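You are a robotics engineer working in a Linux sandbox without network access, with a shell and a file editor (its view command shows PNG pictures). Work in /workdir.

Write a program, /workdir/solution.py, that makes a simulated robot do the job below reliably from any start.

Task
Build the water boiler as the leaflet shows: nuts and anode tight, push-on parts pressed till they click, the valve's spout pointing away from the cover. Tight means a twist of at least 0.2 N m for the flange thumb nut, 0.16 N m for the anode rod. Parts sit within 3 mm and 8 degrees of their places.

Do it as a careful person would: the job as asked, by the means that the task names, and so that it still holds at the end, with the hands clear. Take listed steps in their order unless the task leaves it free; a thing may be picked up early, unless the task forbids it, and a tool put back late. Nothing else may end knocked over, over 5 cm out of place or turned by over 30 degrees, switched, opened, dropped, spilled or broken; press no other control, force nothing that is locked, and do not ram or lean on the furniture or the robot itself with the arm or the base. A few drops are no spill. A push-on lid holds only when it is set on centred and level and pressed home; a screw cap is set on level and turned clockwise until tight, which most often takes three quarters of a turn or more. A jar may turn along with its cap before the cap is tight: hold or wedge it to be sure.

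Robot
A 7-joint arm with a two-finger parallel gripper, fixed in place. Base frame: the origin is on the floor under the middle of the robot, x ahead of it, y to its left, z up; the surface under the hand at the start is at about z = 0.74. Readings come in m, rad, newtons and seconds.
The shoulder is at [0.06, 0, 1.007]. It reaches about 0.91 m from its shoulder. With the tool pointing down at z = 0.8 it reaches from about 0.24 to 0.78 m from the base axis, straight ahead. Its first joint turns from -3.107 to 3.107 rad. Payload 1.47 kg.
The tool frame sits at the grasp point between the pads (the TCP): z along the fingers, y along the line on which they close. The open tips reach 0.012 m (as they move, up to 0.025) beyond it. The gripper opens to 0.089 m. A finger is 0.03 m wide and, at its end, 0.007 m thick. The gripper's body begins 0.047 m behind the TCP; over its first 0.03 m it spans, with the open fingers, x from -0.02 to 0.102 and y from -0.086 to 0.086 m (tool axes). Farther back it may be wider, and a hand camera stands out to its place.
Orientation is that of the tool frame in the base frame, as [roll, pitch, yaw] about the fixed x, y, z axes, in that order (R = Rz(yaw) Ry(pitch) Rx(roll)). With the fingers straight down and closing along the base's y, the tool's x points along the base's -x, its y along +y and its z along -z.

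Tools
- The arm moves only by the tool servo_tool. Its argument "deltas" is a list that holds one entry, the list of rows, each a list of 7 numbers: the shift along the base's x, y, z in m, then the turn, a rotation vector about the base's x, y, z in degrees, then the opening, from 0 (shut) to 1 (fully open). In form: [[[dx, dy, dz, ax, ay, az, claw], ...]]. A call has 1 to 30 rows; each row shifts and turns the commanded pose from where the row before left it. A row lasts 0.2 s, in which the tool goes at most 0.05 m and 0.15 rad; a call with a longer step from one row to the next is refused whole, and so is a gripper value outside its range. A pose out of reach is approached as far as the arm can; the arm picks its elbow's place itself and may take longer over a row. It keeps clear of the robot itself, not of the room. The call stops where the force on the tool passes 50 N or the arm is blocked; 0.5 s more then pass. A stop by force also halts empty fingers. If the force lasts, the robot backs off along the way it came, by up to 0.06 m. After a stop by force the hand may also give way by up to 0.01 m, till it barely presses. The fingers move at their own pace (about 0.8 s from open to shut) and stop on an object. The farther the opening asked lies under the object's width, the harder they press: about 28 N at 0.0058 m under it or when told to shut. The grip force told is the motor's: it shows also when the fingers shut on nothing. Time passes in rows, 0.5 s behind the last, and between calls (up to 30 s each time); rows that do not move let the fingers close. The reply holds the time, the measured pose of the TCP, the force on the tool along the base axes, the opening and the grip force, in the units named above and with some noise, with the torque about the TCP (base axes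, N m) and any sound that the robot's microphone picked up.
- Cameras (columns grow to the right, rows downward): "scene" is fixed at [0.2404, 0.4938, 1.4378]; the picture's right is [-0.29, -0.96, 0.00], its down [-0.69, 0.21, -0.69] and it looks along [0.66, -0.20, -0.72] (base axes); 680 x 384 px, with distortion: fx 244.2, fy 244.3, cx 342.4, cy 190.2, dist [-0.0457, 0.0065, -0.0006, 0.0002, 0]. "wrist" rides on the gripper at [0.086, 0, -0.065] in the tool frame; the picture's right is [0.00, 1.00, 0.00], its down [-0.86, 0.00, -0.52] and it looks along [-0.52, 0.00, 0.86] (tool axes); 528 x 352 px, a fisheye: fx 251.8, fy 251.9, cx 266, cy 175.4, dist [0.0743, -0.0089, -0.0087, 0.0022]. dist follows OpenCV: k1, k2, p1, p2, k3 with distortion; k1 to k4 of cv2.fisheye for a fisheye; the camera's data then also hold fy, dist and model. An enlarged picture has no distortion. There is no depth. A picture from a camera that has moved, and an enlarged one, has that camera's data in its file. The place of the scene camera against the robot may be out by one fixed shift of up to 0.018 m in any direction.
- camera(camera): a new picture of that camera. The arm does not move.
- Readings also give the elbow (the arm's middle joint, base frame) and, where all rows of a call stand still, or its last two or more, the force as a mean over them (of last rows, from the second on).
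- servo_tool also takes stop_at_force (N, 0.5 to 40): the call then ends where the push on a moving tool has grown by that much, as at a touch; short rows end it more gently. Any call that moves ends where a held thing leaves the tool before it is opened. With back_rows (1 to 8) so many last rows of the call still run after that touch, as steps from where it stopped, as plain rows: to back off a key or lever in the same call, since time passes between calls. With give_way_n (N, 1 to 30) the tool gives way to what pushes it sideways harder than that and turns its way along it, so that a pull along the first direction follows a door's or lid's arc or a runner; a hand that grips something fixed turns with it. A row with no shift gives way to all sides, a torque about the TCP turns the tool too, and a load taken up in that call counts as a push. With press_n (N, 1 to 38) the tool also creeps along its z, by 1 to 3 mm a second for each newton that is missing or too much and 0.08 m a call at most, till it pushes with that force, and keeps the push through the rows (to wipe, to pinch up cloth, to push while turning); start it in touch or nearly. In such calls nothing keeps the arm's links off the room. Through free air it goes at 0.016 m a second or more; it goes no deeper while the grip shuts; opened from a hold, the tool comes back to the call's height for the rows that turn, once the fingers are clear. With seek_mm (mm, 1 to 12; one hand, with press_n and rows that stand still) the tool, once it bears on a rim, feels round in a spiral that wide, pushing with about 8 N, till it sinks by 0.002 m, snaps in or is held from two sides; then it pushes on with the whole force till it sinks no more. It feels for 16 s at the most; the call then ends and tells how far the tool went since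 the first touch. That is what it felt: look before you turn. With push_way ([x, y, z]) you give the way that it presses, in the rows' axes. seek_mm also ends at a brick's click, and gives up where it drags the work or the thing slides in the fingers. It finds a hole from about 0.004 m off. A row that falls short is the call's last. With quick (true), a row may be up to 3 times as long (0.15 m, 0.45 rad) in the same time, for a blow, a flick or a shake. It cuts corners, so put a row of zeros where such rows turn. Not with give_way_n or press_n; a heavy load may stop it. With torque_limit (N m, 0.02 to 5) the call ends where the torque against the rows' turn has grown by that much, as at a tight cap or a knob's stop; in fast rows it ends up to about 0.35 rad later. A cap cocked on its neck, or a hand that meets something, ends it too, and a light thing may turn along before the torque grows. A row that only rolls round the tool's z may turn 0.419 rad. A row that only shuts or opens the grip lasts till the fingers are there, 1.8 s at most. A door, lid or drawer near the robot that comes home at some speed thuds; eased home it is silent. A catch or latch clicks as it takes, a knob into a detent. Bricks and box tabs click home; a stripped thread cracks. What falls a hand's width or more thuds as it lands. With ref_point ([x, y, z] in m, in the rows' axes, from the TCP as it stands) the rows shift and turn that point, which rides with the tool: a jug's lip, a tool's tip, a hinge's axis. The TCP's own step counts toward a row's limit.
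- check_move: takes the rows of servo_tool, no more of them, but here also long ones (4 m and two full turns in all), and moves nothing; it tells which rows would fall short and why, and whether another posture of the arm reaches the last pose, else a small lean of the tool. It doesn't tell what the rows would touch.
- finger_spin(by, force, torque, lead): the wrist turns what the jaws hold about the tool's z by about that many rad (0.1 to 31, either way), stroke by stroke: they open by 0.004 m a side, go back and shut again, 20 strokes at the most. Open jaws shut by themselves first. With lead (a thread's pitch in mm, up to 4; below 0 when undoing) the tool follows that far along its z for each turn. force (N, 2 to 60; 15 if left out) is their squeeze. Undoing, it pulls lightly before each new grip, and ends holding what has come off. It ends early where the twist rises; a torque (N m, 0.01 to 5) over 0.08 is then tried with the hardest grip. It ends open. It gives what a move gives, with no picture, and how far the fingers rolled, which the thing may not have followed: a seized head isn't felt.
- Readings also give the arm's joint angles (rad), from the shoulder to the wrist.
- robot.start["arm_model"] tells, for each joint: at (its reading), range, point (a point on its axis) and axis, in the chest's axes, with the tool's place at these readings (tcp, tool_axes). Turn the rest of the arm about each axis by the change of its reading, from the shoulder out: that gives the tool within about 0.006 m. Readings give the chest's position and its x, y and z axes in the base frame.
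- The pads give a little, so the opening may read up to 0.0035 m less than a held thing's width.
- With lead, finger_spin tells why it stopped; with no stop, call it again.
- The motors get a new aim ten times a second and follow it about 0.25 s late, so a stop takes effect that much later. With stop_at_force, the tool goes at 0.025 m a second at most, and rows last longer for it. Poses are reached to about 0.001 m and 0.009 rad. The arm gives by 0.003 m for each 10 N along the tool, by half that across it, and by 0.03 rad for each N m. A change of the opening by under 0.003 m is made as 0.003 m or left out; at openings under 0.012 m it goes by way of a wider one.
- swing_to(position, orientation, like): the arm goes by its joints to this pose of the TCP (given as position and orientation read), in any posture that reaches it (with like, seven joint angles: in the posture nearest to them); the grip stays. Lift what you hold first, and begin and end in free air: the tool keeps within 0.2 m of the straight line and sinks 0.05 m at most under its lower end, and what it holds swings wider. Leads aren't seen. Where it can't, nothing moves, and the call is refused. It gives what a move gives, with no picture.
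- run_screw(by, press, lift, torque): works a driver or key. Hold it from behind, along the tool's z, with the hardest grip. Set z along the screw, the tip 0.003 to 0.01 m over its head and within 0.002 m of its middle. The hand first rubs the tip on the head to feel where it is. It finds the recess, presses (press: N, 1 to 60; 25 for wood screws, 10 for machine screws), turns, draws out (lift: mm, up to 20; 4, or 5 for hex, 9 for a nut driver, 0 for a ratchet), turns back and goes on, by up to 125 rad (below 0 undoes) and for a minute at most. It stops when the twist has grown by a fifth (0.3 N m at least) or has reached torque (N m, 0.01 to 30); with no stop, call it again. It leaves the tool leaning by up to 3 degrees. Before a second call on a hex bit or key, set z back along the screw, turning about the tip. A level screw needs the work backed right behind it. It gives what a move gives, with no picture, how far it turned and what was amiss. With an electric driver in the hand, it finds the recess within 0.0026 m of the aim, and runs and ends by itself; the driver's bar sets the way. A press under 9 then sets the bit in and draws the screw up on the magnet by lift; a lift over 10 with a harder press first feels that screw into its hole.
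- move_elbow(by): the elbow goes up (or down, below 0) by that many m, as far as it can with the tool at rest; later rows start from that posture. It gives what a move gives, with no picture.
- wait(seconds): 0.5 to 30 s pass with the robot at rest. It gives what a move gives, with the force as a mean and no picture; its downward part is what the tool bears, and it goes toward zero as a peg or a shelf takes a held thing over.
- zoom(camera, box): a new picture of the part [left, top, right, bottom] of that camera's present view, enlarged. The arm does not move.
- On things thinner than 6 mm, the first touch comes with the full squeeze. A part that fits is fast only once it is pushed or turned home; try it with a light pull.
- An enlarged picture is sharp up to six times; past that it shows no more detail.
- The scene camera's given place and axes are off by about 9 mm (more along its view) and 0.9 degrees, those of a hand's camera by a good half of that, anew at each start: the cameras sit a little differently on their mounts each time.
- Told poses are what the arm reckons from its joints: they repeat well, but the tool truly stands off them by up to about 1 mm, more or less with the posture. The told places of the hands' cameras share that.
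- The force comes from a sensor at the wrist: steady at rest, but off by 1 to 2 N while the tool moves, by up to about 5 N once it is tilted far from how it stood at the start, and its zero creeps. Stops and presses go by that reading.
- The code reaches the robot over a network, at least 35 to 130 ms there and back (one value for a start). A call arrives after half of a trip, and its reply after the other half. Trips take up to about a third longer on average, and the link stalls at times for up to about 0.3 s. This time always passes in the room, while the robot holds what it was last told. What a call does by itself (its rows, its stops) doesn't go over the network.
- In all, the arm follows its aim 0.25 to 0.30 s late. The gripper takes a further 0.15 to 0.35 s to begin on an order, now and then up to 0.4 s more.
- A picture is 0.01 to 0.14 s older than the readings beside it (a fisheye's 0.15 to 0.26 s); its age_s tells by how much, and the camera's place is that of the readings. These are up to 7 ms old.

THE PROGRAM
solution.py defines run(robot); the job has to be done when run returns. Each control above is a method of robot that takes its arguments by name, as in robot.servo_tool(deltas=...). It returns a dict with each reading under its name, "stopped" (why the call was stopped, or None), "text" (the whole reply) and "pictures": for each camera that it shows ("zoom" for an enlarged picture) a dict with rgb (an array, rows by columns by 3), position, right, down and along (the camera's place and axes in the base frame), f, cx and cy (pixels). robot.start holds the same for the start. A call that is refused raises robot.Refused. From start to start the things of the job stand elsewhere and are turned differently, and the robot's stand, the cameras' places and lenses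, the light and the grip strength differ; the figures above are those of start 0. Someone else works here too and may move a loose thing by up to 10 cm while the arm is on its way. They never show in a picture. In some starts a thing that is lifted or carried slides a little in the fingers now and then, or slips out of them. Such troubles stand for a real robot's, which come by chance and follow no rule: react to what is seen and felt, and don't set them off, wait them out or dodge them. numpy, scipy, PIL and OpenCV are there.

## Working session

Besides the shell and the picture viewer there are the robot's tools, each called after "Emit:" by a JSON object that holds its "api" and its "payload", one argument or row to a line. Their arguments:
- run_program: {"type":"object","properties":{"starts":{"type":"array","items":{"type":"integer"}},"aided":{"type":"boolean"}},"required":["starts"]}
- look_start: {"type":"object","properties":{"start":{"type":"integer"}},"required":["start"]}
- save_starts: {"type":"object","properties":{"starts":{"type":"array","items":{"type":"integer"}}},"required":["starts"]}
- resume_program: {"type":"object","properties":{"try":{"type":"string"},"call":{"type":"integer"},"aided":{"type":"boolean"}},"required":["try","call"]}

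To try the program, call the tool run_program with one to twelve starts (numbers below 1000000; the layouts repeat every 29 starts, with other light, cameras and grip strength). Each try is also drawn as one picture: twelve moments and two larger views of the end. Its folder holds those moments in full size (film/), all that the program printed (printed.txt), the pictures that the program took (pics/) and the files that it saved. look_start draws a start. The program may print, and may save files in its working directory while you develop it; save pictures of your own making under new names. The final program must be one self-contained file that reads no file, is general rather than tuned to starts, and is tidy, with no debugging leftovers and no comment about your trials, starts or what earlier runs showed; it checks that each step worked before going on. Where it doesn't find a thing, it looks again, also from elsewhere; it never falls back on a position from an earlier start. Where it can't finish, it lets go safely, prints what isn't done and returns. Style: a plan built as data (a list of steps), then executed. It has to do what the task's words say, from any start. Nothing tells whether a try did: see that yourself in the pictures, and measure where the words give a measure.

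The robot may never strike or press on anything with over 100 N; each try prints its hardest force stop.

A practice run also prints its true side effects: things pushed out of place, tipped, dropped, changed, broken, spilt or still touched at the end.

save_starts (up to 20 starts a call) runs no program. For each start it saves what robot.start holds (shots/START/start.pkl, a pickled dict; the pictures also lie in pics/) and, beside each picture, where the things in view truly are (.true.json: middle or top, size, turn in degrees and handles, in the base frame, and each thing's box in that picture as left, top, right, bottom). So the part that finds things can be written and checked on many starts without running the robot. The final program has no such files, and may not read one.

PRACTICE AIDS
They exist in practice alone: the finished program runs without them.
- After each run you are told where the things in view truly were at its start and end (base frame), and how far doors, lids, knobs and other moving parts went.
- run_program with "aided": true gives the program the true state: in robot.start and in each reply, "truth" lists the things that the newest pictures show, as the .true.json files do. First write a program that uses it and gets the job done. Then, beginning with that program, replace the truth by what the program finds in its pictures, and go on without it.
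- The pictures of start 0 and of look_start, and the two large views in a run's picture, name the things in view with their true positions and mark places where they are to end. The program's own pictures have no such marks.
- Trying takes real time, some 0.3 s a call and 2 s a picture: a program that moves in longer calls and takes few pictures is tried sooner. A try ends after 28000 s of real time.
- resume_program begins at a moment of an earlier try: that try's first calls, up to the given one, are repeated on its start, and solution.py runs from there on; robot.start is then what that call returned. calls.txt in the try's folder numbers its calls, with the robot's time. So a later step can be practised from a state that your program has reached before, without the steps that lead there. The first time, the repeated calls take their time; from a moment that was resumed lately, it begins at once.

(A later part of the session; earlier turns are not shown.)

```bash
cd /workdir && cat src/60_find.py; sed -n 1,75p src/30_fit.py
```

```text
# ---------------------------------------------------------------- finding things

CELL, GRID_CORNER, GRID = 2 * MM, np.array([-0.6, -1.1]), np.array([950, 1150])


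def cell_of(points):
    return np.clip(np.rint((points[..., :2] - GRID_CORNER) / CELL), 0, GRID - 1).astype(int)


def place_of(cells):
    return GRID_CORNER + CELL * np.asarray(cells)


def cells_inside(corners):
    return cv2.fillConvexPoly(np.zeros(GRID, np.uint8), np.int32(np.rint((corners - GRID_CORNER) / CELL))[:, ::-1].copy(), 1)


def distance_to_zero(cells):
    return cv2.distanceTransform(np.uint8(cells), cv2.DIST_L2, 5) * CELL


class TopView:
    """The table as seen from straight above, put together from several pictures."""

    def __init__(self, pictures):
        self.pictures = pictures
        self.unexplained = [np.full(p.likeness["table"].shape, 255, np.uint8) for p in pictures]
        for picture, mask in zip(pictures, self.unexplained):
            self.blank(picture, mask, hand_at(picture.width).shape, picture.tool)

    @staticmethod
    def blank(picture, mask, shape, pose):
        for skin in shape.skins:
            points = apply(pose, skin)
            points = points[(points - picture.eye) @ picture.camera[:3, 2] > 0.02]
            if len(points):
                cv2.fillConvexPoly(mask, cv2.convexHull(np.int32(np.rint(picture.project(points) / 2))), 0)

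    def explain(self, shape, pose):
        """Leaves the pixels of a known thing out of all later searches."""
        for picture, mask in zip(self.pictures, self.unexplained):
            self.blank(picture, mask, shape, pose)

    def layer(self, colour, z):
        """How like a colour the level plane at height z looks, by cells along x and y."""
        sums = np.zeros((*GRID, 2), np.float32)
        for picture, mask in zip(self.pictures, self.unexplained):
            rows, columns = picture.rgb.shape[:2]
            corners = picture.on_plane([(0, 0), (columns, 0), (0, rows), (columns, rows)], z)[:, :2]
            cells = cell_of(corners)
            low, size = cells.min(0), np.ptp(cells, axis=0)
            if size.min() > 0:
                plane = np.column_stack([(0, CELL, 0), (CELL, 0, 0), np.r_[place_of(low), z] - picture.eye])
                lens = np.array([[picture.f, 0, picture.centre[0]], [0, picture.f, picture.centre[1]], [0, 0, 2]])
                sums[low[0]:low[0] + size[0], low[1]:low[1] + size[1]] += cv2.warpPerspective(
                    np.dstack([picture.likeness[colour] & mask, mask]), lens @ picture.camera[:3, :3].T @ plane,
                    (int(size[1]), int(size[0])), flags=cv2.INTER_LINEAR | cv2.WARP_INVERSE_MAP)
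        return sums[..., 0] / np.maximum(sums[..., 1], 255)

    def guesses(self, thing, rest, area, count):
        """The likeliest poses in the area of a thing that lies in some way, each with its score."""
        patches, anchor, yaws = pattern(thing.shape, rest)
        size = thing.shape.reach / CELL
        stride = max(1, int(size / 20))
        layers = [self.layer(patch.colour, TABLE_Z + patch.height) for patch in patches]
        likely = (cv2.blur(layers[0], (2 * stride + 1,) * 2) * area)[::stride, ::stride]
        cells = np.argwhere(likely > 0.2)
        cells = cells[np.argsort(-likely[tuple(cells.T)])[:30000]] * stride
        index = cells @ [GRID[1], 1]

        def score(index, yaw, every):
            product = 1.0
            for layer, patch in zip(layers, patches):
                steps = np.rint(patch.probes[::every] @ turn(z=yaw)[:2, :2].T / CELL).astype(int) @ [GRID[1], 1]
                shown = layer.take(index[:, None] + steps, mode="clip") @ patch.signs[::every] * every
                product = product * np.maximum(0.95 * shown + 0.05, 0.02) ** patch.weight
            return product

        scores = np.zeros((len(cells), len(yaws)))
        for k, yaw in enumerate(yaws):
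            best = np.argsort(-score(index, yaw, 6))[:10000 // len(yaws)]
            scores[best, k] = score(index[best], yaw, 1)
        if thing.kind == "leaflet":
            scores *= np.abs(wrap(yaws - heading(place_of(cells).T)[:, None])) < 40 * DEG
        found = []
        while len(found) < count and scores.size and scores.max() > 0.12:
            best, k = np.unravel_index(scores.argmax(), scores.shape)
            found.append((scores[best, k], standing_at(*place_of(cells[best]), yaw=yaws[k]) @ anchor))
            near = norm(cells - cells[best]) < max(0.6 * size, 8)
            scores[np.ix_(near, np.abs(wrap(yaws - yaws[k])) < 2)] = 0
        return found


@dataclass
class Patch:
    """An area of one colour. Probes with a sign below zero lie just outside it, where the colour should end."""
    colour: str
    height: float
    probes: np.ndarray
    signs: np.ndarray
    weight: float


@functools.lru_cache(maxsize=None)
def pattern(shape, rest):
    """A lying thing from above: its patches, its pose at them, and the turns that are worth trying."""
    pose = resting(shape, rest)
    axis, step = np.linspace(*(1.15 * shape.reach + 10 * MM) * np.array([-1, 1]), 121, retstep=True)
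    flat = np.stack(np.meshgrid(axis, axis, indexing="ij"), -1).reshape(-1, 2)
    heights, which = shape.from_above(pose, flat)
    colours = np.array([s.colour for s in shape.solids] + [""])[which]
    bands = np.rint((heights - np.median(heights[which >= 0])) / 0.04)

    def depth(mask):
        return ndimage.distance_transform_edt(mask.reshape(121, 121)).ravel() * step

    def telling(mask):
        return np.sqrt(mask.sum()) * (0.1 if colours[mask][0] == "wood" else 1)

    masks = [(colours == c) & (bands == b) for c, b in sorted(set(zip(colours, bands))) if c]
    masks = [mask for mask in masks if mask.sum() * step ** 2 > 30 * MM ** 2 and heights[mask].mean() < 0.14]
    masks.sort(key=telling, reverse=True)
    deepest = flat[depth(masks[0]) > 0.8 * depth(masks[0]).max()]
    centre = deepest[norm(deepest - deepest.mean(0)).argmin()]
    chance, patches = np.random.default_rng(0), []
    for mask in masks:
        colour, weight = colours[mask][0], telling(mask) / sum(map(telling, masks))
        round_it = (depth(~mask) > 2 * MM) & (depth(~mask) < 6 * MM + 0.1 * shape.reach) & (colours != colour) & (colour != "table")
        probes = np.vstack([chance.choice(flat[m], 60) for m in (mask, round_it) if m.any()]) - centre
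        patches.append(Patch(colour, heights[mask].mean(), probes, np.repeat([1, -0.8], 60)[:len(probes)] / 60, weight))
    turned = rest[0] % 180 or shape is SHAPES["valve"] or any(isinstance(s, Block) for s in shape.solids)
    yaws = np.linspace(0, 2 * np.pi, int(np.clip(shape.reach / MM, 20, 72)) if turned else 1, endpoint=False)
    return patches, shift(*-centre) @ pose, yaws


def table_tint(pictures):
    """The yellowness and redness of the commonest warm colour in the pictures."""
    tones = np.concatenate([p.tones[::4, ::4, 1:].reshape(-1, 2) for p in pictures])
    counts, bins, _ = np.histogram2d(*tones.T, 100, [[-0.2, 0.8]] * 2, weights=np.clip(tones.sum(1), 0, 1) ** 3)
    peak = np.unravel_index(ndimage.gaussian_filter(counts, 1.5).argmax(), counts.shape)
    return np.float32([0, *(bins[list(peak)] + 0.005)])


def table_outline(view):
    """The corners of the table top."""
    bare = np.uint8(cv2.blur(view.layer("table", TABLE_Z), (5, 5)) > 0.6)
    bare = cv2.morphologyEx(bare, cv2.MORPH_OPEN, np.ones((15, 15), np.uint8))
    _, labels, stats, _ = cv2.connectedComponentsWithStats(cv2.dilate(bare, np.ones((31, 31), np.uint8)))
    if len(stats) < 2:
        raise Trouble("the table was not seen")
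    cells = np.argwhere((labels == 1 + stats[1:, cv2.CC_STAT_AREA].argmax()) & (bare > 0))
    return place_of(cv2.boxPoints(cv2.minAreaRect(np.int32(cells))))


def lying_frame(pose):
    """Level axes, with x along the heading of the pose's axis."""
    return turn(z=heading(pose[:3, 2]))


def measure(pictures, thing, pose, others, slack):
    """Fits a thing at rest, which may be slack mm from the pose; returns its pose and how sure that is."""
    shape = thing.shape
    skin = apply(pose, shape.skin[::len(shape.skin) // 60 + 1])
    others = [(s, p) for s, p in others if norm(apply(p, s.middle) - skin.mean(0)) < s.reach + shape.reach + 0.12]
    shown = sorted(((p.sees(skin, others).mean(), k) for k, p in enumerate(pictures)), reverse=True)
    pictures = [pictures[k] for share, k in shown[:3] if share > max(0.15, 0.6 * shown[0][0])]
    if not pictures:
        return pose, 0.0
    lies, swing = abs(pose[2, 2]) < 0.95, min(slack * MM / shape.reach / DEG, 12)
    if thing.kind == "stand":                  # its colour is too like the table's to tell how it is turned
        swing = 28
    elif thing.kind == "valve" and not lies:   # the spout's edges are easily mistaken for those of its shadow
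        swing = 0
    rise = 3 if thing.kind == "element" else 1.5 if lies and thing.kind in RODS else 0.7
    pose, share = fit_shape(pictures, shape, pose, (slack, slack, rise, 0, 3 * lies, swing), lying_frame(pose), others)
    return pose, trust_from(share, colour_match(pictures, shape, pose, others))


# ---------------------------------------------------------------- pictures and shape fitting

class Picture:
    """An enlarged (pinhole) picture of the wrist camera, with the hand as it stood."""

    def __init__(self, data, told_mount, mount, width, tint=(0, 0, 0)):
        self.rgb = np.asarray(data["rgb"], np.uint8)
        self.f, self.centre = data["f"], np.array([data["cx"], data["cy"]])
        self.tool = camera_pose(data) @ inverse(told_mount)
        self.width, self.tint = width, np.float32(tint)
        self.smooth = np.log(cv2.GaussianBlur(np.float32(self.rgb), (0, 0), 0.7) + 25)
        self.remount(mount)

    def remount(self, mount):
        self.camera = self.tool @ mount
        self.eye = self.camera[:3, 3]

    def project(self, points):
        p = (np.asarray(points) - self.eye) @ self.camera[:3, :3]
        return p[..., :2] / np.maximum(p[..., 2:], 1e-3) * self.f + self.centre

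    def rays(self, pixels):
        flat = (np.asarray(pixels, float) - self.centre) / self.f
        return unit(np.concatenate([flat, np.ones_like(flat[..., :1])], -1) @ self.camera[:3, :3].T)

    def on_plane(self, pixels, z):
        rays = self.rays(pixels)
        return self.eye + rays * ((z - self.eye[2]) / np.minimum(rays[..., 2:], -1e-3))

    def holds(self, pixels, margin=2):
        size = np.array(self.rgb.shape[1::-1])
        return ((pixels > margin) & (pixels < size - 1 - margin)).all(-1)

    @property
    def tones(self):
        """Each pixel's brightness, yellowness and redness; the last two count from the table's tint."""
        red, green, blue = cv2.split(np.log(cv2.GaussianBlur(np.float32(self.rgb), (0, 0), 0.8) + 12))
        return np.dstack([green, green - blue, red - green]) - self.tint

    def likeness(self):
        """For each colour, a half-size picture of how like it the pixels are, from 0 to 255."""
        tones, odds = self.tones[::2, ::2].copy(), {}
        for colour, numbers in COLOURS.items():
            spread = np.zeros((3, 3))
            spread[np.tril_indices(3)] = numbers[3:]
            off = cv2.transform(tones, np.linalg.inv(spread) @ np.c_[np.eye(3), -np.array(numbers[:3])])
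            odds[colour] = (1 + np.einsum("ijk,ijk->ij", off, off) / 6) ** -2.25 / np.float32(np.linalg.det(spread) ** 0.5)
        best = functools.reduce(np.maximum, odds.values())
        dark_spot = cv2.morphologyEx(tones[..., 0], cv2.MORPH_BLACKHAT, cv2.getStructuringElement(cv2.MORPH_ELLIPSE, (13, 13)))
        odds["hole"] = np.maximum(odds["hole"], best * np.clip(2.5 * dark_spot - 0.5, 0, 1))
        odds["brass"] = np.maximum(odds["brass"], 0.4 * odds["white"])  # glare bleaches brass
        return {colour: np.uint8(255 * odd / best) for colour, odd in odds.items()}

    def pixel_size(self, point):
        return max((point - self.eye) @ self.camera[:3, 2], 0.03) / self.f

    def sees(self, points, others=()):
        """Which points lie in the picture and are hidden neither by the hand nor by the others."""
        far, rays = norm(points - self.eye), unit(points - self.eye)
        seen = self.holds(self.project(points))
        for shape, pose in [(hand_at(self.width).shape, self.tool), *others]:
            seen[seen] = shape.cast(pose, self.eye, rays[seen])[0] > far[seen]
        return seen


def colour_match(pictures, shape, pose, others=()):
    """How well the pictures show the shape's colours where it is in view, from 0 to 1."""
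    values = {}
    for picture in pictures:
        pixels = picture.project(apply(pose, shape.skin))
        pixels = np.random.default_rng(0).uniform(pixels.min(0), pixels.max(0), (900, 2))
        rays = picture.rays(pixels)
        far, which = shape.cast(pose, picture.eye, rays)
        seen = which >= 0
```

```bash
cd /workdir && cat > ex/rep233.py <<'E'
exec(open('dev.py').read())
d='keep/042_start233'
fs=sorted(glob.glob(d+'/pics/*_zoom.png'),key=lambda f:int(os.path.basename(f).split('_')[0]))
st=pickle.load(open('shots/1/start.pkl','rb'))
w=raw(d+'/pics/000_wrist.png')
tool=pose_of(st['position'],Rotation.from_euler('xyz',st['orientation']).as_matrix())
told=inverse(tool)@camera_pose(w); print(told, st['position'])
E
python3 ex/rep233.py
```

```text
[[ 0.0006 -0.8555 -0.5177  0.0907]
 [ 1.      0.0001  0.0011  0.3481]
 [-0.0009 -0.5177  0.8555 -0.058 ]
 [ 0.      0.      0.      1.    ]] [0.3884, -0.0124, 1.0701]
```

```bash
cd /workdir && cat > ex/rep233.py <<'E'
exec(open('dev.py').read())
d='keep/042_start233'
fs=sorted(glob.glob(d+'/pics/*_zoom.png'),key=lambda f:int(os.path.basename(f).split('_')[0]))
st=pickle.load(open('shots/1/start.pkl','rb'))
P={int(os.path.basename(f).split('_')[0]):Picture(raw(f),NOM,NOM,.0887,np.zeros(3)) for f in fs}
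T=[P[n] for n in P if n<=96]; C=[P[n] for n in P if 96<n<=120]
tint=table_tint(T)
for p in P.values(): p.tint=np.float32(tint)
K=Kinematics(st); sc=Scene(K.shoulder); view=TopView(T); sc.set_table(table_outline(view))
for thing in (sc.tank,*sc.of_kind('leaflet')):
    guesses=view.guesses(thing,UPRIGHT,sc.area,3)
    fits=[fit_shape([max(T,key=lambda p:p.sees(apply(pose,thing.shape.skin[::9])).sum())],thing.shape,pose,(14,14,8,0,0,4))+(score,) for score,pose in guesses]
    for f in fits: print(thing.kind,f[0][:3,3],round(heading(f[0][:3,0])/DEG),f[1:])
    thing.pose=max(fits,key=lambda f:f[1]*f[2])[0]; thing.pose[2,3]=TABLE_Z; view.explain(thing.shape,thing.pose)
mount,pose,trust=fit_mount(C,sc.tank.shape,sc.tank.pose,NOM); sc.tank.pose,sc.tank.trust=pose,trust
for p in P.values(): p.remount(mount)
corners=table_outline(TopView(T)); print(corners)
sc.set_table(corners); sc.search(T); sc.search(T,{'rack'},FAINT)
def show():
    for t in sc.things: print('  ',t.kind,None if t.pose is None else (t.middle.round(3),round(heading(t.pose[:3,0])/DEG),round(tilt(t.pose)/DEG)),round(t.trust,2))
show()
pickle.dump(dict(things=[(t.kind,t.pose,t.trust) for t in sc.things],corners=corners,mount=mount,tint=tint),open('data/s233.pkl','wb'))
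sc.refresh([P[358]]); show()
E
python3 ex/rep233.py
```

```text
tank [0.504  0.2445 0.733 ] -53 (0.8169743201811798, np.float64(0.512529116666223))
tank [0.7307 0.5522 0.7372] 168 (0.2712842877952605, np.float64(0.3472138470958009))
tank [0.4964 0.2219 0.746 ] 150 (0.12054167145754241, np.float64(0.3394895814236558))
leaflet [0.6707 0.3846 0.7402] 42 (0.8687385513702497, np.float64(0.7774467267555177))
leaflet [0.5858 0.5439 0.7424] 7 (0.2082122520975487, np.float64(0.4458915138739458))
leaflet [-0.0579  0.739   0.7427] 130 (0.7023422110157066, np.float64(0.43225864271058745))
[[-0.1568  0.6588]
 [ 0.7561 -0.4729]
 [ 1.319  -0.0188]
 [ 0.4061  1.1129]]
   tank (array([0.5  , 0.242, 0.812]), -53, 0) 0.84
   leaflet (array([0.7  , 0.427, 0.875]), 42, 0) 0.92
   cover (array([0.41 , 0.507, 0.779]), -148, 0) 0.88
   element (array([ 0.656, -0.216,  0.794]), 39, 0) 0.88
   rack (array([0.7  , 0.042, 0.785]), -51, 0) 0.69
   stand None 0.0
   thermostat (array([0.383, 0.113, 0.756]), 112, 81) 0.68
   blue collar (array([0.287, 0.436, 0.746]), 0, 0) 0.81
   red collar (array([0.146, 0.471, 0.745]), 0, 0) 0.66
   anode cap (array([0.126, 0.658, 0.753]), 0, 0) 0.67
   anode (array([0.623, 0.286, 0.751]), -57, 85) 0.75
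   valve (array([0.234, 0.562, 0.751]), -34, 90) 0.75
   gasket (array([ 0.622, -0.001,  0.745]), 0, 0) 0.79
   knob (array([0.23 , 0.367, 0.749]), 0, 0) 0.72
   pipe cap (array([0.283, 0.65 , 0.754]), 0, 0) 0.86
   lamp (array([ 0.545, -0.051,  0.748]), 70, 89) 0.63
   bush (array([0.306, 0.249, 0.746]), 0, 0) 0.8
   bush (array([0.226, 0.67 , 0.746]), 0, 0) 0.77
   bush (array([0.169, 0.328, 0.746]), 0, 0) 0.74
   bush (array([0.534, 0.599, 0.746]), 0, 0) 0.68
   nut (array([0.454, 0.016, 0.746]), 0, 0) 0.72
   nut (array([ 0.851, -0.023,  0.747]), 0, 0) 0.64
   nut (array([0.701, 0.209, 0.747]), 0, 0) 0.63
   nut (array([ 0.691, -0.077,  0.747]), 0, 0) 0.6
   tank (array([0.5  , 0.242, 0.812]), -53, 0) 0.84
   leaflet (array([0.7  , 0.427, 0.875]), 42, 0) 0.92
   cover (array([0.41 , 0.507, 0.779]), -148, 0) 0.88
   element (array([ 0.656, -0.216,  0.794]), 39, 0) 0.88
   rack (array([0.7  , 0.042, 0.785]), -51, 0) 0.69
   stand None 0.0
   thermostat (array([0.383, 0.113, 0.756]), 112, 81) 0.68
   blue collar (array([0.287, 0.436, 0.746]), 0, 0) 0.81
   red collar (array([0.146, 0.471, 0.745]), 0, 0) 0.66
   anode cap (array([0.126, 0.658, 0.753]), 0, 0) 0.67
   anode (array([0.623, 0.286, 0.751]), -57, 85) 0.75
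   valve (array([0.234, 0.562, 0.751]), -34, 90) 0.75
   gasket (array([ 0.622, -0.001,  0.745]), 0, 0) 0.79
   knob (array([0.23 , 0.367, 0.749]), 0, 0) 0.72
   pipe cap (array([0.283, 0.65 , 0.754]), 0, 0) 0.86
   lamp (array([ 0.545, -0.051,  0.748]), 70, 89) 0.63
   bush (array([0.306, 0.249, 0.746]), 0, 0) 0.8
   bush (array([0.226, 0.67 , 0.746]), 0, 0) 0.77
   bush (array([0.169, 0.328, 0.746]), 0, 0) 0.74
   bush (array([0.535, 0.599, 0.746]), 0, 0) 0.68
   nut (array([0.454, 0.016, 0.746]), 0, 0) 0.72
   nut (array([ 0.851, -0.023,  0.747]), 0, 0) 0.64
   nut (array([0.701, 0.209, 0.747]), 0, 0) 0.63
   nut (array([ 0.691, -0.077,  0.747]), 0, 0) 0.6
```

```bash
cd /workdir && cat > ex/rep233b.py <<'E'
exec(open('dev.py').read())
d='keep/042_start233'
fs=sorted(glob.glob(d+'/pics/*_zoom.png'),key=lambda f:int(os.path.basename(f).split('_')[0]))
st=pickle.load(open('shots/1/start.pkl','rb')); S=pickle.load(open('data/s233.pkl','rb'))
P={int(os.path.basename(f).split('_')[0]):Picture(raw(f),NOM,S['mount'],.0887,S['tint']) for f in fs if int(os.path.basename(f).split('_')[0])>350}
K=Kinematics(st); sc=Scene(K.shoulder); sc.set_table(S['corners']); sc.things=[Thing(k,SHAPES[k],p,t) for k,p,t in S['things']]; sc.tank=sc.things[0]
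for s in PLAN[:5]:
    t=max(sc.of_kind(s.part),key=lambda t:t.trust); sc.things.remove(t); sc.tank.shape=sc.tank.shape.joined(t.shape,s.pose(s.home))
B=builder(dict(model=st,mount=S['mount']),sc); (b,)=sc.of_kind('bush')
def show(t): print('  ',t.kind,None if t.pose is None else (t.middle.round(4),round(heading(t.pose[:3,0])/DEG),round(tilt(t.pose)/DEG,1)),round(t.trust,2))
sc.refresh([P[358]]); show(b); g=B.planner(PLAN[5],b).best(); print(g and g.cost)
pics=iter([P[363],None,P[367],None,P[370]])
B.view_closely=lambda *a:next(pics)
print(B.study(b)); show(b); g=B.planner(PLAN[5],b).best(); print(g and g.cost)
for n in (375,380,382,387):
    sc.refresh([P[n]]); show(b); g=B.planner(PLAN[5],b).best(); print(n,g and g.cost)
E
python3 ex/rep233b.py
```

```text
   bush (array([0.5346, 0.5991, 0.7461]), 0, np.float64(0.0)) 0.68
None
True
   bush (array([0.534 , 0.5995, 0.7462]), 0, np.float64(0.0)) 0.85
None
   bush (array([0.5345, 0.5991, 0.7462]), 0, np.float64(0.0)) 0.85
375 None
   bush (array([0.5345, 0.5991, 0.7461]), 0, np.float64(0.0)) 0.85
380 None
   bush (array([0.5344, 0.5992, 0.746 ]), 0, np.float64(0.0)) 0.85
382 None
   bush (array([0.5344, 0.5992, 0.7459]), 0, np.float64(0.0)) 0.85
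387 None
```

```bash
cd /workdir && grep -h "take.*bush at \[0.53" keep/*/log.txt; cat > ex/rep233c.py <<'E'
src=open('ex/rep233b.py').read().split('sc.refresh([P[358]])')[0]; exec(src)
sc.refresh([P[358]]); show(b)
(L,)=sc.of_kind('leaflet'); print(L.pose, apply(inverse(L.pose),b.middle))
pl=B.planner(PLAN[5],b); n=0
import collections; why=collections.Counter()
for c,att,w,be in sorted(pl.attitudes(),key=lambda o:o[0]):
    gs=list(pl.grips(att,w,be))
    if not gs: why['nogrip']+=1; continue
    for gc,grip in gs[:30]:
        tool=b.pose@inverse(grip); cr=pl.relief.crowding(tool,w+.008); s=pl.strain(tool,APPROACH)
        why[(np.isfinite(cr),K.solve(tool) is not None,np.isfinite(s))]+=1
        if np.isfinite(cr+s): print(round(c,1),round(heading(tool[:3,0])/DEG),round(np.arctan2(tool[2,0],-tool[2,2])/DEG),cr,s,pl.spares_part(grip,w,w+.008),pl.best_target(grip,w)[0])
print(why)
print(GraspPlanner(B.arm,sc.relief(b),b,[b.pose],(-60,60)).best())
E
python3 ex/rep233c.py | tail -40
```

```text
 take[248] bush at [0.534 0.599 0.746] tilt 0 lean -30 -30 roll 0.0 cost 7.9 w 17.7 25.7 grip [14.1 -0.  29.1] truth d[ 1.  0. -0.] tilt 0 yaw -7.0 z [0, 12]
 take[248] bush at [0.531 0.25  0.746] tilt 0 lean 0 0 roll 0.0 cost 1.2 w 17.7 33.7 grip [-4.  -0.  27.9] 
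 take[217] bush at [0.535 0.599 0.746] tilt 0 lean -30 -30 roll 0.0 cost 7.5 w 17.7 25.7 grip [14.1  0.  29.1] 
 take[197] bush at [0.531 0.25  0.746] tilt 0 lean 0 0 roll 0.0 cost 1.3 w 17.7 33.7 grip [ 0.   0.  26.9] 
 take[231] bush at [0.532 0.22  0.746] tilt 0 lean -5 -5 roll 0.0 cost 6.5 w 17.7 33.7 grip [-10.5   0.   29.9] 
 take[246] bush at [0.535 0.598 0.745] tilt 0 lean 40 40 roll 0.0 cost 7.7 w 17.7 33.7 grip [-15.   -0.   29.4] 
   bush (array([0.5346, 0.5991, 0.7461]), 0, np.float64(0.0)) 0.68
[[ 0.7459 -0.6661  0.      0.6579]
 [ 0.6661  0.7459  0.      0.3886]
 [ 0.      0.      1.      0.7395]
 [ 0.      0.      0.      1.    ]] [0.0483 0.2391 0.0066]
Counter({(np.False_, False, np.False_): 2402, (np.False_, True, np.True_): 252, (np.False_, True, np.False_): 18, (np.True_, False, np.False_): 13, (np.False_, False, np.True_): 8})
None
```

```bash
cd /workdir && cat > ex/rep233c.py <<'E'
src=open('ex/rep233b.py').read().split('sc.refresh([P[358]])')[0]; exec(src)
sc.refresh([P[358]]); show(b)
(L,)=sc.of_kind('leaflet'); (C,)=sc.of_kind('cover')
def rep(g):
    if not g: return None
    a=b.pose@inverse(g.grip); return round(g.cost,1),round(heading(a[:3,0])/DEG),round(np.arctan2(a[2,0],-a[2,2])/DEG),(g.grip[:3,3]/MM).round(1),g.opening
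for but in ([],[C],[L]):
    print([t.kind for t in but],rep(GraspPlanner(B.arm,sc.relief(b,*but),b,[b.pose],(-60,60)).best()))
rel=sc.relief(b); relL=Relief(sc.ground,[(L.shape,L.pose)]); relC=Relief(sc.ground,[(C.shape,C.pose)])
pl=GraspPlanner(B.arm,rel,b,[b.pose],(-60,60)); T={}
for c,att,w,be in pl.attitudes():
    code=' '
    for gc,grip in pl.grips(att,w,be):
        tool=b.pose@inverse(grip); r=K.solve(tool) is not None; l=np.isfinite(relL.crowding(tool,w+.008)); cc=np.isfinite(relC.crowding(tool,w+.008))
        k='.' if not r and not l else 'r' if not r else 'L' if not l else 'C' if not cc else 's' if not np.isfinite(pl.strain(tool,APPROACH)) else 'O'
        if ' .rLCsO'.index(k)>' .rLCsO'.index(code): code=k
    T[round(np.arctan2(att[2,0],-att[2,2])/DEG),round(heading(att[:3,0])/DEG/10)%36]=code
for lean in sorted({k[0] for k in T}): print('%4d'%lean,''.join(T.get((lean,y),'?') for y in range(36)))
E
python3 ex/rep233c.py | tail -40
```

```text
   bush (array([0.5346, 0.5991, 0.7461]), 0, np.float64(0.0)) 0.68
[] None
['cover'] (np.float64(12.9), -10, 60, array([-19.5,   0. ,  27.7]), np.float64(0.0257))
['leaflet'] (np.float64(2.5), 50, 15, array([-9.6,  0. , 29.7]), np.float64(0.0337))
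 -60 .................LLLLL...LLLLL......
 -50 ....... ......... LLLL...LLLLL......
 -40 .......  rrrrrrrr C LLL.LLLLLL......
 -30 .......    ..r..    LLL.LLLLLL......
 -20 ...........rrrrrrrLLLLL.LLLLLL......
 -15 ...............rrrLLLLL..LLLL.......
 -10 ....................LLL..L..........
  -5 ....................................
   0 ....................................
   5 ....................................
  10 ..LLLLLL............................
  15 LLLLLLLLLLL.........................
  20 LLLLLLLLLLLL........................
  30   LLLLLLLLLL.............    .....  
  40 L LLLLLLLLLL.............  rrrr.... 
  50 CLLLLLLLLLLLL............ .r.rrrrrr 
  60 CCLLLLLLLLLL...............rrrrrrrrC
```

```bash
cd /workdir && cat > ex/rep233d.py <<'E'
src=open('ex/rep233b.py').read().split('sc.refresh([P[358]])')[0]; exec(src)
import _all
sc.refresh([P[358]]); show(b)
(L,)=sc.of_kind('leaflet'); (C,)=sc.of_kind('cover')
def rep(g):
    if not g: return None
    a=b.pose@inverse(g.grip); return float(round(g.cost,1)),round(heading(a[:3,0])/DEG),round(np.arctan2(a[2,0],-a[2,2])/DEG),round(g.opening/MM)
base=open('src/70_plan.py').read(); L0=L.pose
def variant(name,*subs):
    s=base
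    for a,c in subs: assert a in s,a; s=s.replace(a,c)
    ns=dict(vars(_all)); exec(s,ns); print(name)
    for dy in (-2,0,2,4,6):
        L.pose=L0@shift(y=dy*MM); t=time.time()
        print('   ',dy,[rep(ns['GraspPlanner'](B.arm,sc.relief(b,*but),b,[b.pose],(-60,60)).best()) for but in ([],[C])],round(time.time()-t,1))
variant('base')
fine=("np.r_[-60:61:10, -15:16:10] * DEG","np.r_[-60:61:5] * DEG")
gap=[("((0.016, 0), (0.008, 0.6))","((0.016, 0), (0.008, 0.6), (0.005, 2))"),("hand_at(width + 0.008).tips","hand_at(width + 0.005).tips")]
variant('fine',fine); variant('gap',*gap); variant('both',fine,*gap)
E
python3 ex/rep233d.py | tail -40
```

```text
   bush (array([0.5346, 0.5991, 0.7461]), 0, np.float64(0.0)) 0.68
base
    -2 [None, (11.1, -10, 50, 26)] 7.2
    0 [None, (12.9, -10, 60, 26)] 6.7
    2 [None, (15.1, -10, 60, 26)] 6.0
    4 [None, None] 5.4
    6 [None, None] 4.2
fine
    -2 [(11.8, 170, -35, 26), (10.8, 170, -35, 26)] 9.8
    0 [None, (12.9, -10, 60, 26)] 9.1
    2 [None, (15.1, -10, 60, 26)] 7.9
    4 [None, None] 7.2
    6 [None, None] 5.7
gap
    -2 [None, (11.1, -10, 50, 26)] 9.8
    0 [None, (13.3, 10, 60, 26)] 9.1
    2 [None, (15.1, -10, 60, 26)] 8.4
    4 [None, None] 7.5
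    6 [None, None] 6.5
both
    -2 [(11.8, 170, -35, 26), (10.8, 170, -35, 26)] 13.2
    0 [None, (13.3, 10, 60, 26)] 11.9
    2 [None, (15.1, -10, 60, 26)] 10.8
    4 [None, None] 9.9
    6 [None, None] 8.8
```

```bash
cd /workdir && python3 mont.py v/a.png 2 1.0 keep/042_start233/pics/{358,363,367,370}_zoom.png && echo ok
```

```text
ok
```

View /workdir/v/a.png

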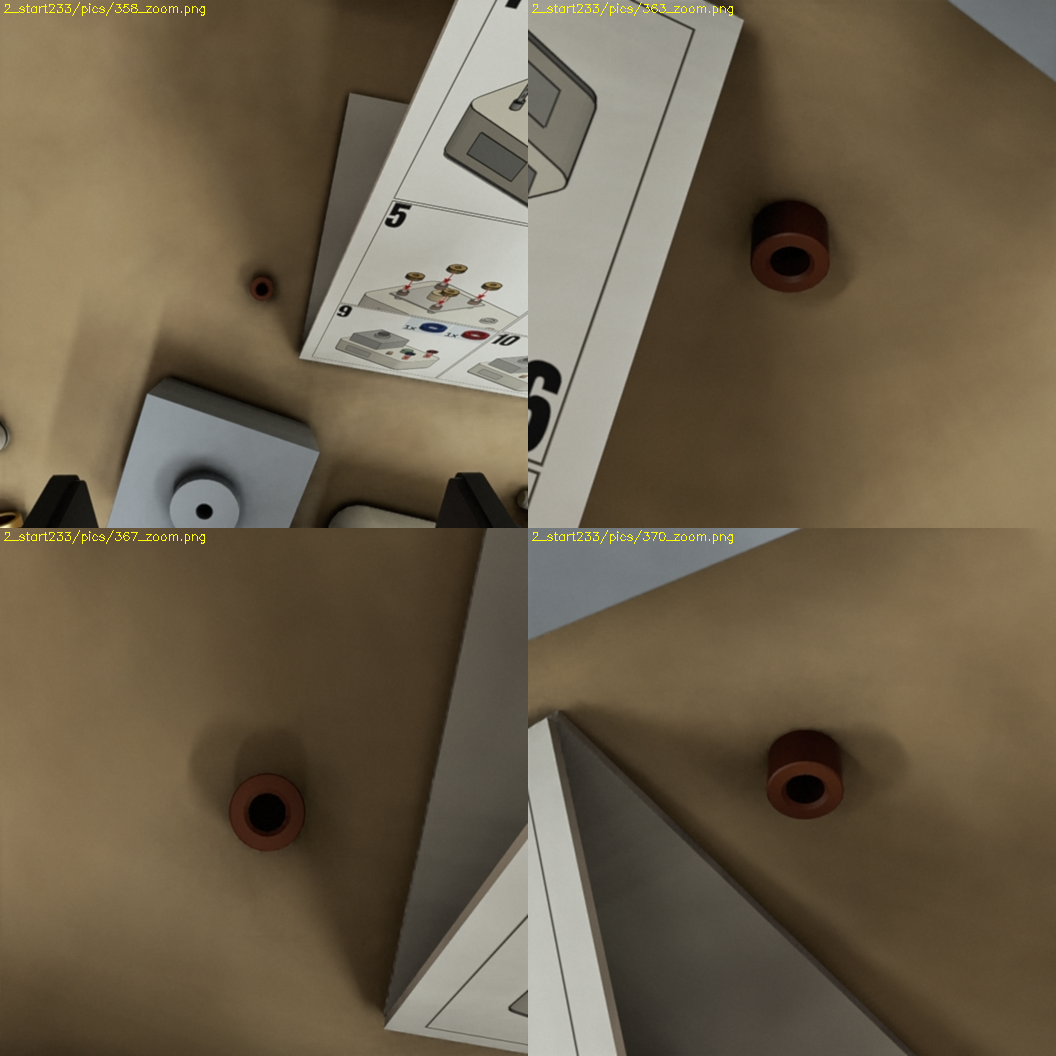

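```bash
cd /workdir; cat > ex/rep233e.py <<'E'
src=open('ex/rep233b.py').read().split('sc.refresh([P[358]])')[0]; exec(src)
sc.refresh([P[358]]); show(b)
(L,)=sc.of_kind('leaflet'); (C,)=sc.of_kind('cover'); thing=b
arm, relief, tips = B.arm, sc.relief(thing), hand_at(0).tips
judge, skin = GraspPlanner(arm, relief, thing, []), thing.skin
top, goal = summit(skin), np.r_[sc.free_spots(thing)[0], TABLE_Z]
ways = sorted((0.05 * level(angle * DEG) for angle in range(0, 360, 20)), key=lambda way: 5 * norm(top + way - goal) + sum(
    (relief.room(skin + share * way, margin) < -3 * MM).mean() * weight for share in (0.3, 1) for margin, weight in ((2, 9), (20, 1))))
print(goal,[round(heading(w)/DEG) for w in ways])
for lean in (15,30,45,60):
  for angle in range(0,360,30):
    s=''
    for yaw in range(0,360,20):
        tool=shift(*top)@turn(*lean*DEG*level(angle*DEG))@hand_down(yaw*DEG); tool=shift(*top+summit(-apply(tool,tips)))@tool
        r=K.solve(tool) is not None; c=np.isfinite(relief.crowding(tool,0))
        s+='.' if not r and not c else 'r' if not r else 'c' if not c else str(sum(all(np.isfinite(judge.cost_at(shift(*share*way)@tool,np.eye(4),0)) for share in (0,.5,1)) for way in ways[:4]))
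    if set(s)!={'.'}: print(lean,angle,s)
E
python3 ex/rep233e.py | tail -50
```

```text
   bush (array([0.5346, 0.5991, 0.7461]), 0, np.float64(0.0)) 0.68
[0.22 0.48 0.74] [-160, 180, 160, -140, 140, 120, 100, 80, 60, 40, -120, 20, -100, 0, -80, -60, -20, -40]
15 0 c....ccccc....cccc
15 300 cccccccccccc.ccccc
15 330 ccccccccccc..ccccc
30 0 cccccccccc..cccccc
30 30 cc.......cc.......
30 270 cccccccc0cccc.cccc
30 300 cccccccccccc..cccc
30 330 ccccccccccc.cccccc
45 0 ccccccccc.cccccccc
45 30 cc...cc.cc....cc.c
45 180 rrr...r..rrr......
45 210 rrrrr.rrrrrrrr.r..
45 240 rrrrr.r..r.....rrr
45 270 cccccccccccccc.ccc
45 300 cccccccccccccc.ccc
45 330 ccccccccccc.cccccc
60 0 ccccccc.cccccccccc
60 30 cc......c.c......c
60 150 .........r........
60 180 ...........rrrr...
60 210 r..r.....r..rrrrrr
60 240 rr..............r.
60 270 ccccccccccccccc.cc
60 300 .cccccccccccccccc.
60 330 cccccccccccc.ccccc
```

```bash
cd /workdir && cat > ex/mine.py <<'E'
exec(open('dev.py').read())
import collections
tot=collections.Counter()
for d in sorted(glob.glob('keep/0[234]*_start*/rec.pkl')):
    D=pickle.load(open(d,'rb'))
    if 'trace' not in D or len(D['trace'])<500: continue
    T=D['trace']; Q=np.array([t[3] for t in T]); n=np.array([t[0] for t in T]); dn=np.array([t[2][2,2]<-.93 for t in T])
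    bad=(np.abs(Q[:,4])>1.3)&dn
    print(d[5:-8],'max|q3| %.2f max|q5| %.2f min q6 %.2f  down: q3 %.2f q5 %.2f'%(np.abs(Q[:,2]).max(),np.abs(Q[:,4]).max(),Q[:,5].min(),np.abs(Q[dn,2]).max(),np.abs(Q[dn,4]).max()),'flip',n[bad][[0,-1]] if bad.any() else '', 'q3>1:',(np.abs(Q[:,2])>1).sum())
E
python3 ex/mine.py
```

```text
020_start1 max|q3| 1.84 max|q5| 1.79 min q6 -1.03  down: q3 1.84 q5 0.82 flip  q3>1: 19
020_start3 max|q3| 1.24 max|q5| 1.78 min q6 0.35  down: q3 1.24 q5 0.78 flip  q3>1: 10
020_start5 max|q3| 1.98 max|q5| 1.80 min q6 0.11  down: q3 1.98 q5 0.78 flip  q3>1: 25
023_start1 max|q3| 0.84 max|q5| 1.72 min q6 -0.56  down: q3 0.84 q5 0.66 flip  q3>1: 0
023_start2 max|q3| 2.12 max|q5| 0.70 min q6 -0.63  down: q3 2.12 q5 0.62 flip  q3>1: 2
023_start21 max|q3| 1.08 max|q5| 1.92 min q6 0.07  down: q3 1.08 q5 0.53 flip  q3>1: 3
023_start22 max|q3| 1.22 max|q5| 2.09 min q6 -0.12  down: q3 1.22 q5 0.99 flip  q3>1: 3
023_start23 max|q3| 1.09 max|q5| 0.92 min q6 -0.64  down: q3 1.09 q5 0.62 flip  q3>1: 8
023_start25 max|q3| 0.95 max|q5| 2.34 min q6 0.04  down: q3 0.95 q5 0.67 flip  q3>1: 0
023_start26 max|q3| 1.06 max|q5| 0.93 min q6 -1.13  down: q3 1.06 q5 0.75 flip  q3>1: 2
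023_start28 max|q3| 2.98 max|q5| 1.93 min q6 -0.83  down: q3 2.29 q5 0.75 flip  q3>1: 29
023_start3 max|q3| 1.17 max|q5| 1.46 min q6 0.20  down: q3 1.17 q5 0.52 flip  q3>1: 2
023_start4 max|q3| 0.85 max|q5| 0.87 min q6 0.20  down: q3 0.85 q5 0.56 flip  q3>1: 0
023_start5 max|q3| 0.95 max|q5| 1.45 min q6 0.13  down: q3 0.95 q5 0.56 flip  q3>1: 0
023_start6 max|q3| 1.10 max|q5| 1.25 min q6 -0.62  down: q3 1.10 q5 0.51 flip  q3>1: 6
027_start116 max|q3| 1.59 max|q5| 1.42 min q6 0.35  down: q3 1.59 q5 0.61 flip  q3>1: 13
027_start123 max|q3| 2.51 max|q5| 1.31 min q6 -0.34  down: q3 2.51 q5 1.31 flip [765 766] q3>1: 43
027_start125 max|q3| 1.01 max|q5| 1.41 min q6 0.20  down: q3 0.92 q5 0.53 flip  q3>1: 1
027_start126 max|q3| 1.07 max|q5| 1.15 min q6 -0.41  down: q3 1.07 q5 0.76 flip  q3>1: 2
027_start127 max|q3| 1.14 max|q5| 1.69 min q6 0.20  down: q3 1.14 q5 0.83 flip  q3>1: 7
027_start128 max|q3| 0.81 max|q5| 1.14 min q6 0.18  down: q3 0.81 q5 0.52 flip  q3>1: 0
027_start129 max|q3| 1.03 max|q5| 1.49 min q6 -0.93  down: q3 0.98 q5 0.56 flip  q3>1: 1
027_start130 max|q3| 0.86 max|q5| 1.13 min q6 0.06  down: q3 0.86 q5 1.01 flip  q3>1: 0
027_start134 max|q3| 1.16 max|q5| 1.84 min q6 0.22  down: q3 1.14 q5 0.63 flip  q3>1: 19
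027_start136 max|q3| 1.24 max|q5| 2.44 min q6 0.22  down: q3 1.24 q5 1.09 flip  q3>1: 14
027_start137 max|q3| 2.45 max|q5| 1.68 min q6 -1.04  down: q3 1.43 q5 0.83 flip  q3>1: 16
027_start140 max|q3| 1.29 max|q5| 1.86 min q6 0.32  down: q3 1.29 q5 1.10 flip  q3>1: 6
028_start146 max|q3| 0.86 max|q5| 1.78 min q6 -0.56  down: q3 0.86 q5 0.62 flip  q3>1: 0
028_start147 max|q3| 0.89 max|q5| 1.50 min q6 -0.62  down: q3 0.89 q5 0.47 flip  q3>1: 0
028_start148 max|q3| 0.94 max|q5| 1.42 min q6 0.19  down: q3 0.94 q5 0.56 flip  q3>1: 0
028_start149 max|q3| 1.06 max|q5| 1.17 min q6 -1.16  down: q3 1.06 q5 0.78 flip  q3>1: 1
028_start150 max|q3| 1.34 max|q5| 1.66 min q6 0.35  down: q3 1.34 q5 0.84 flip  q3>1: 3
028_start151 max|q3| 1.15 max|q5| 1.07 min q6 -0.70  down: q3 1.02 q5 0.55 flip  q3>1: 10
028_start153 max|q3| 0.95 max|q5| 1.64 min q6 -1.10  down: q3 0.95 q5 0.58 flip  q3>1: 0
028_start155 max|q3| 1.10 max|q5| 1.41 min q6 -0.49  down: q3 1.10 q5 0.78 flip  q3>1: 3
028_start161 max|q3| 2.33 max|q5| 1.02 min q6 -0.74  down: q3 2.33 q5 0.92 flip  q3>1: 19
028_start162 max|q3| 1.25 max|q5| 1.22 min q6 -0.48  down: q3 1.25 q5 0.60 flip  q3>1: 2
028_start164 max|q3| 1.21 max|q5| 1.78 min q6 0.35  down: q3 1.21 q5 1.18 flip  q3>1: 9
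032_start184 max|q3| 1.09 max|q5| 1.38 min q6 -0.49  down: q3 1.09 q5 0.85 flip  q3>1: 3
032_start185 max|q3| 1.03 max|q5| 1.55 min q6 -0.26  down: q3 1.03 q5 0.70 flip  q3>1: 4
032_start189 max|q3| 0.95 max|q5| 1.16 min q6 0.23  down: q3 0.95 q5 0.53 flip  q3>1: 0
032_start193 max|q3| 1.00 max|q5| 1.77 min q6 0.35  down: q3 1.00 q5 0.48 flip  q3>1: 0
032_start194 max|q3| 1.23 max|q5| 0.84 min q6 0.16  down: q3 1.10 q5 0.79 flip  q3>1: 10
032_start196 max|q3| 0.93 max|q5| 1.41 min q6 0.12  down: q3 0.93 q5 0.50 flip  q3>1: 0
032_start197 max|q3| 1.24 max|q5| 0.89 min q6 -0.51  down: q3 1.07 q5 0.69 flip  q3>1: 19
032_start198 max|q3| 0.86 max|q5| 1.71 min q6 0.29  down: q3 0.86 q5 0.62 flip  q3>1: 0
032_start199 max|q3| 1.15 max|q5| 2.15 min q6 -0.09  down: q3 1.15 q5 0.76 flip  q3>1: 1
032_start200 max|q3| 1.27 max|q5| 1.01 min q6 -1.19  down: q3 1.27 q5 0.71 flip  q3>1: 8
032_start201 max|q3| 2.68 max|q5| 1.16 min q6 -1.18  down: q3 2.68 q5 0.50 flip  q3>1: 26
032_start202 max|q3| 0.93 max|q5| 1.95 min q6 -0.96  down: q3 0.90 q5 0.65 flip  q3>1: 0
035_start203 max|q3| 1.57 max|q5| 1.41 min q6 0.35  down: q3 1.57 q5 0.87 flip  q3>1: 14
035_start204 max|q3| 0.97 max|q5| 2.15 min q6 -0.62  down: q3 0.97 q5 0.55 flip  q3>1: 0
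035_start205 max|q3| 1.12 max|q5| 1.01 min q6 -0.68  down: q3 1.12 q5 0.90 flip  q3>1: 1
035_start206 max|q3| 0.90 max|q5| 1.45 min q6 0.18  down: q3 0.90 q5 0.70 flip  q3>1: 0
035_start207 max|q3| 1.04 max|q5| 1.46 min q6 -0.57  down: q3 1.04 q5 0.59 flip  q3>1: 1
035_start208 max|q3| 0.86 max|q5| 1.49 min q6 0.35  down: q3 0.86 q5 0.65 flip  q3>1: 0
035_start209 max|q3| 1.05 max|q5| 0.85 min q6 0.12  down: q3 1.05 q5 0.53 flip  q3>1: 1
035_start211 max|q3| 1.08 max|q5| 1.39 min q6 0.27  down: q3 1.08 q5 0.69 flip  q3>1: 1
035_start212 max|q3| 1.07 max|q5| 1.25 min q6 0.27  down: q3 0.86 q5 0.58 flip  q3>1: 5
035_start215 max|q3| 0.91 max|q5| 1.45 min q6 0.20  down: q3 0.91 q5 0.54 flip  q3>1: 0
035_start216 max|q3| 1.00 max|q5| 1.47 min q6 -0.93  down: q3 1.00 q5 0.59 flip  q3>1: 0
041_start217 max|q3| 0.99 max|q5| 1.45 min q6 0.26  down: q3 0.99 q5 0.83 flip  q3>1: 0
041_start218 max|q3| 0.87 max|q5| 1.59 min q6 0.18  down: q3 0.87 q5 0.44 flip  q3>1: 0
041_start219 max|q3| 1.54 max|q5| 0.97 min q6 -0.73  down: q3 1.54 q5 0.78 flip  q3>1: 5
041_start220 max|q3| 0.88 max|q5| 1.75 min q6 0.03  down: q3 0.88 q5 0.52 flip  q3>1: 0
041_start221 max|q3| 0.97 max|q5| 2.15 min q6 0.12  down: q3 0.97 q5 0.60 flip  q3>1: 0
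041_start222 max|q3| 1.02 max|q5| 1.72 min q6 0.05  down: q3 1.02 q5 0.58 flip  q3>1: 2
041_start223 max|q3| 0.99 max|q5| 1.15 min q6 0.25  down: q3 0.99 q5 0.67 flip  q3>1: 0
041_start224 max|q3| 2.24 max|q5| 1.66 min q6 -0.96  down: q3 2.14 q5 0.52 flip  q3>1: 25
041_start225 max|q3| 0.94 max|q5| 1.08 min q6 0.11  down: q3 0.94 q5 1.08 flip  q3>1: 0
041_start226 max|q3| 2.46 max|q5| 1.53 min q6 -0.63  down: q3 2.46 q5 0.57 flip  q3>1: 2
041_start227 max|q3| 0.79 max|q5| 1.71 min q6 0.26  down: q3 0.79 q5 0.60 flip  q3>1: 0
041_start228 max|q3| 0.97 max|q5| 0.98 min q6 0.04  down: q3 0.97 q5 0.67 flip  q3>1: 0
```

```bash
cd /workdir && cat runs/044_start229/log.txt | cut -c1-330 | head -40; cat keep/042_start234/printed.txt; sed -n '1020,1200p' keep/042_start234/calls.txt | awk '{printf "%s:%s:%s ", $1,$2,substr($4,1,5)}'
```

```text
[-0.389  0.759  1.475  1.854  2.351 -1.304 -1.354] [0.3918 0.2159 0.931 ]
  [1] servo_tool {} t 1984.4 p [0.2986, 0.6824, 1.029] f [-0.8, 0.4, -0.1] tq [-0.05, -0.08, -0.09] w 0.0887 0.0 | out of reach, approached as far as the arm can: row 18 (row 18: the arm is stretched; short by 0.008 m and 0.035 rad) 
       q [ 0.88  1.23  1.74  0.49  1.78 -1.1  -2.76] elbow [0.194, 0.243, 1.1151]
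  [2] servo_tool {} t 1985.4 p [0.2989, 0.6824, 1.029] f [-0.7, 0.4, -0.1] tq [-0.04, -0.09, -0.09] w 0.0887 0.2 | out of reach, approached as far as the arm can: row 1 (row 1: the arm is stretched; short by 0.009 m and 0.035 rad) 
       q [ 0.88  1.23  1.74  0.49  1.78 -1.1  -2.76] elbow [0.194, 0.243, 1.1151]
  [3] servo_tool {} t 1986.2 p [0.296, 0.6818, 1.0281] f [-0.7, 0.2, -0.4] tq [0.03, -0.09, -0.08] w 0.0887 0.0 | out of reach, approached as far as the arm can: row 1 (row 1: the arm is stretched; short by 0.007 m and 0.017 rad) 
       q [ 0.88  1.22  1.74  0.49  1.78 -1.11 -2.76] elbow [0.1931, 0.243, 1.1151]
  [4] servo_tool {} t 1987.2 p [0.2938, 0.6818, 1.0281] f [-0.6, -0.2, 0.1] tq [0.03, -0.07, -0.07] w 0.0887 0.0 | out of reach, approached as far as the arm can: row 1 (row 1: the arm is stretched; short by 0.006 m and 0.017 rad) 
       q [ 0.86  1.24  1.8   0.55  1.71 -1.12 -2.72] elbow [0.1989, 0.241, 1.114]
TROUBLE the arm did not get where it was going (None)
gasket: the gasket is not in the fingers.
The gasket is in place.
The element is in place.
The bush is in place.
The bush is in place.
The bush is in place.
The bush is in place.
The nut is in place.
The nut is in place.
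The nut is in place.
The nut is in place.
The anode is in place.
The thermostat is in place.
anode cap: the anode cap is not in the fingers.
anode cap: the arm did not get where it was going (None).
While getting clear: the arm did not get where it was going (None).
While getting clear: the arm did not get where it was going (None).
While getting clear: the arm did not get where it was going (None).
anode cap: the arm did not get where it was going (None).
anode cap: the arm did not get where it was going (None).
anode cap: the arm did not get where it was going (None).
anode cap: the arm did not get where it was going (None).
anode cap: the arm did not get where it was going (None).
Not done: anode cap, cover, lamp, knob, blue collar, red collar, pipe cap, valve
1020:2080.2:servo 1021:2080.3:zoom 1022:2083.8:servo 1023:2084.5:servo 1024:2084.6:zoom 1025:2095.4:servo 1026:2096.6:move_ 1027:2097.9:move_ 1028:2099.1:move_ 1029:2100.0:servo 1030:2101.0:servo 1031:2101.0:zoom 1032:2101.9:servo 1033:2104.7:servo 1034:2106.6:servo 1035:2107.4:servo 1036:2108.6:servo 1037:2109.7:servo 1038:2117.6:servo 1039:2118.8:servo 1040:2119.7:move_ 1041:2120.6:move_ 1042:2121.4:move_ 1043:2122.4:servo 1044:2123.3:move_ 1045:2124.2:move_ 1046:2125.1:move_ 1047:2126.1:servo 1048:2127.0:move_ 1049:2127.9:move_ 1050:2128.8:move_ 1051:2129.8:servo 1052:2130.7:move_ 1053:2131.6:move_ 1054:2132.4:move_ 1055:2133.9:servo 1056:2141.7:servo 1057:2148.2:servo 1058:2154.8:servo 1059:2158.2:servo 1060:2159.1:move_ 1061:2160.0:move_ 1062:2160.9:move_ 1063:2161.9:servo 1064:2162.8:move_ 1065:2163.7:move_ 1066:2164.6:move_ 1067:2165.6:servo 1068:2166.5:move_ 1069:2167.3:move_ 1070:2168.2:move_ 1071:2169.2:servo 1072:2170.1:move_ 1073:2171.0:move_ 1074:2171.9:move_ 1075:2173.9:servo 1076:2181.7:servo 1077:2188.2:servo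 1078:2194.7:servo 1079:2195.6:move_ 1080:2196.5:move_ 1081:2197.3:move_ 1082:2198.5:servo 1083:2199.4:move_ 1084:2200.3:move_ 1085:2201.2:move_ 1086:2202.0:servo 1087:2202.9:move_ 1088:2203.8:move_ 1089:2204.7:move_ 1090:2205.7:servo 1091:2206.6:move_ 1092:2207.5:move_ 1093:2208.4:move_ 1094:2210.3:servo 1095:2217.9:servo 1096:2224.9:servo 1097:2229.5:servo 1098:2230.4:move_ 1099:2231.3:move_ 1100:2232.2:move_ 1101:2233.2:servo 1102:2234.1:move_ 1103:2235.0:move_ 1104:2235.9:move_ 1105:2236.8:servo 1106:2237.7:move_ 1107:2238.6:move_ 1108:2239.5:move_ 1109:2240.3:servo 1110:2241.2:move_ 1111:2242.1:move_ 1112:2243.0:move_ 1113:2245.9:servo 1114:2246.9:servo 1115:2248.1:servo 1116:2249.6:servo 1117:2250.5:move_ 1118:2251.4:move_ 1119:2252.3:move_ 1120:2253.1:servo 1121:2253.9:move_ 1122:2254.8:move_ 1123:2255.7:move_ 1124:2256.5:servo 1125:2257.4:move_ 1126:2258.3:move_ 1127:2259.2:move_ 1128:2260.0:servo 1129:2260.8:move_ 1130:2261.7:move_ 1131:2262.6:move_ 1132:2263.4:servo 1133:2264.3:servo 1134:2265.2:move_ 1135:2266.1:move_ 1136:2267.0:move_ 1137:2267.8:servo 1138:2268.7:move_ 1139:2269.6:move_ 1140:2270.5:move_ 1141:2271.2:servo 1142:2272.1:move_ 1143:2273.0:move_ 1144:2273.9:move_ 1145:2274.7:servo 1146:2275.6:move_ 1147:2276.5:move_ 1148:2277.4:move_ 1149:2278.2:servo 1150:2279.2:servo 1151:2280.0:move_ 1152:2280.9:move_ 1153:2281.8:move_ 1154:2282.6:servo 1155:2283.5:move_ 1156:2284.4:move_ 1157:2285.3:move_ 1158:2286.1:servo 1159:2287.0:move_ 1160:2287.9:move_ 1161:2288.7:move_ 1162:2289.5:servo 1163:2290.4:move_ 1164:2291.3:move_ 1165:2292.2:move_ 1166:2293.0:servo 1167:2293.9:servo 1168:2294.8:move_ 1169:2295.7:move_ 1170:2296.6:move_ 1171:2297.4:servo 1172:2298.3:move_ 1173:2299.2:move_ 1174:2300.0:move_ 1175:2300.8:servo 1176:2301.7:move_ 1177:2302.6:move_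 1178:2303.5:move_ 1179:2304.3:servo 1180:2305.2:move_ 1181:2306.1:move_ 1182:2307.0:move_ 1183:2307.8:servo 1184:2308.7:servo 1185:2309.6:move_ 1186:2310.5:move_ 1187:2311.4:move_ 1188:2312.2:servo 1189:2313.3:move_ 1190:2314.2:move_ 1191:2315.1:move_ 1192:2315.9:servo 1193:2316.8:move_ 1194:2317.7:move_ 1195:2318.6:move_ 1196:2319.4:servo 1197:2320.3:move_ 1198:2321.2:move_ 1199:2322.1:move_ 1200:2322.9:servo 
```

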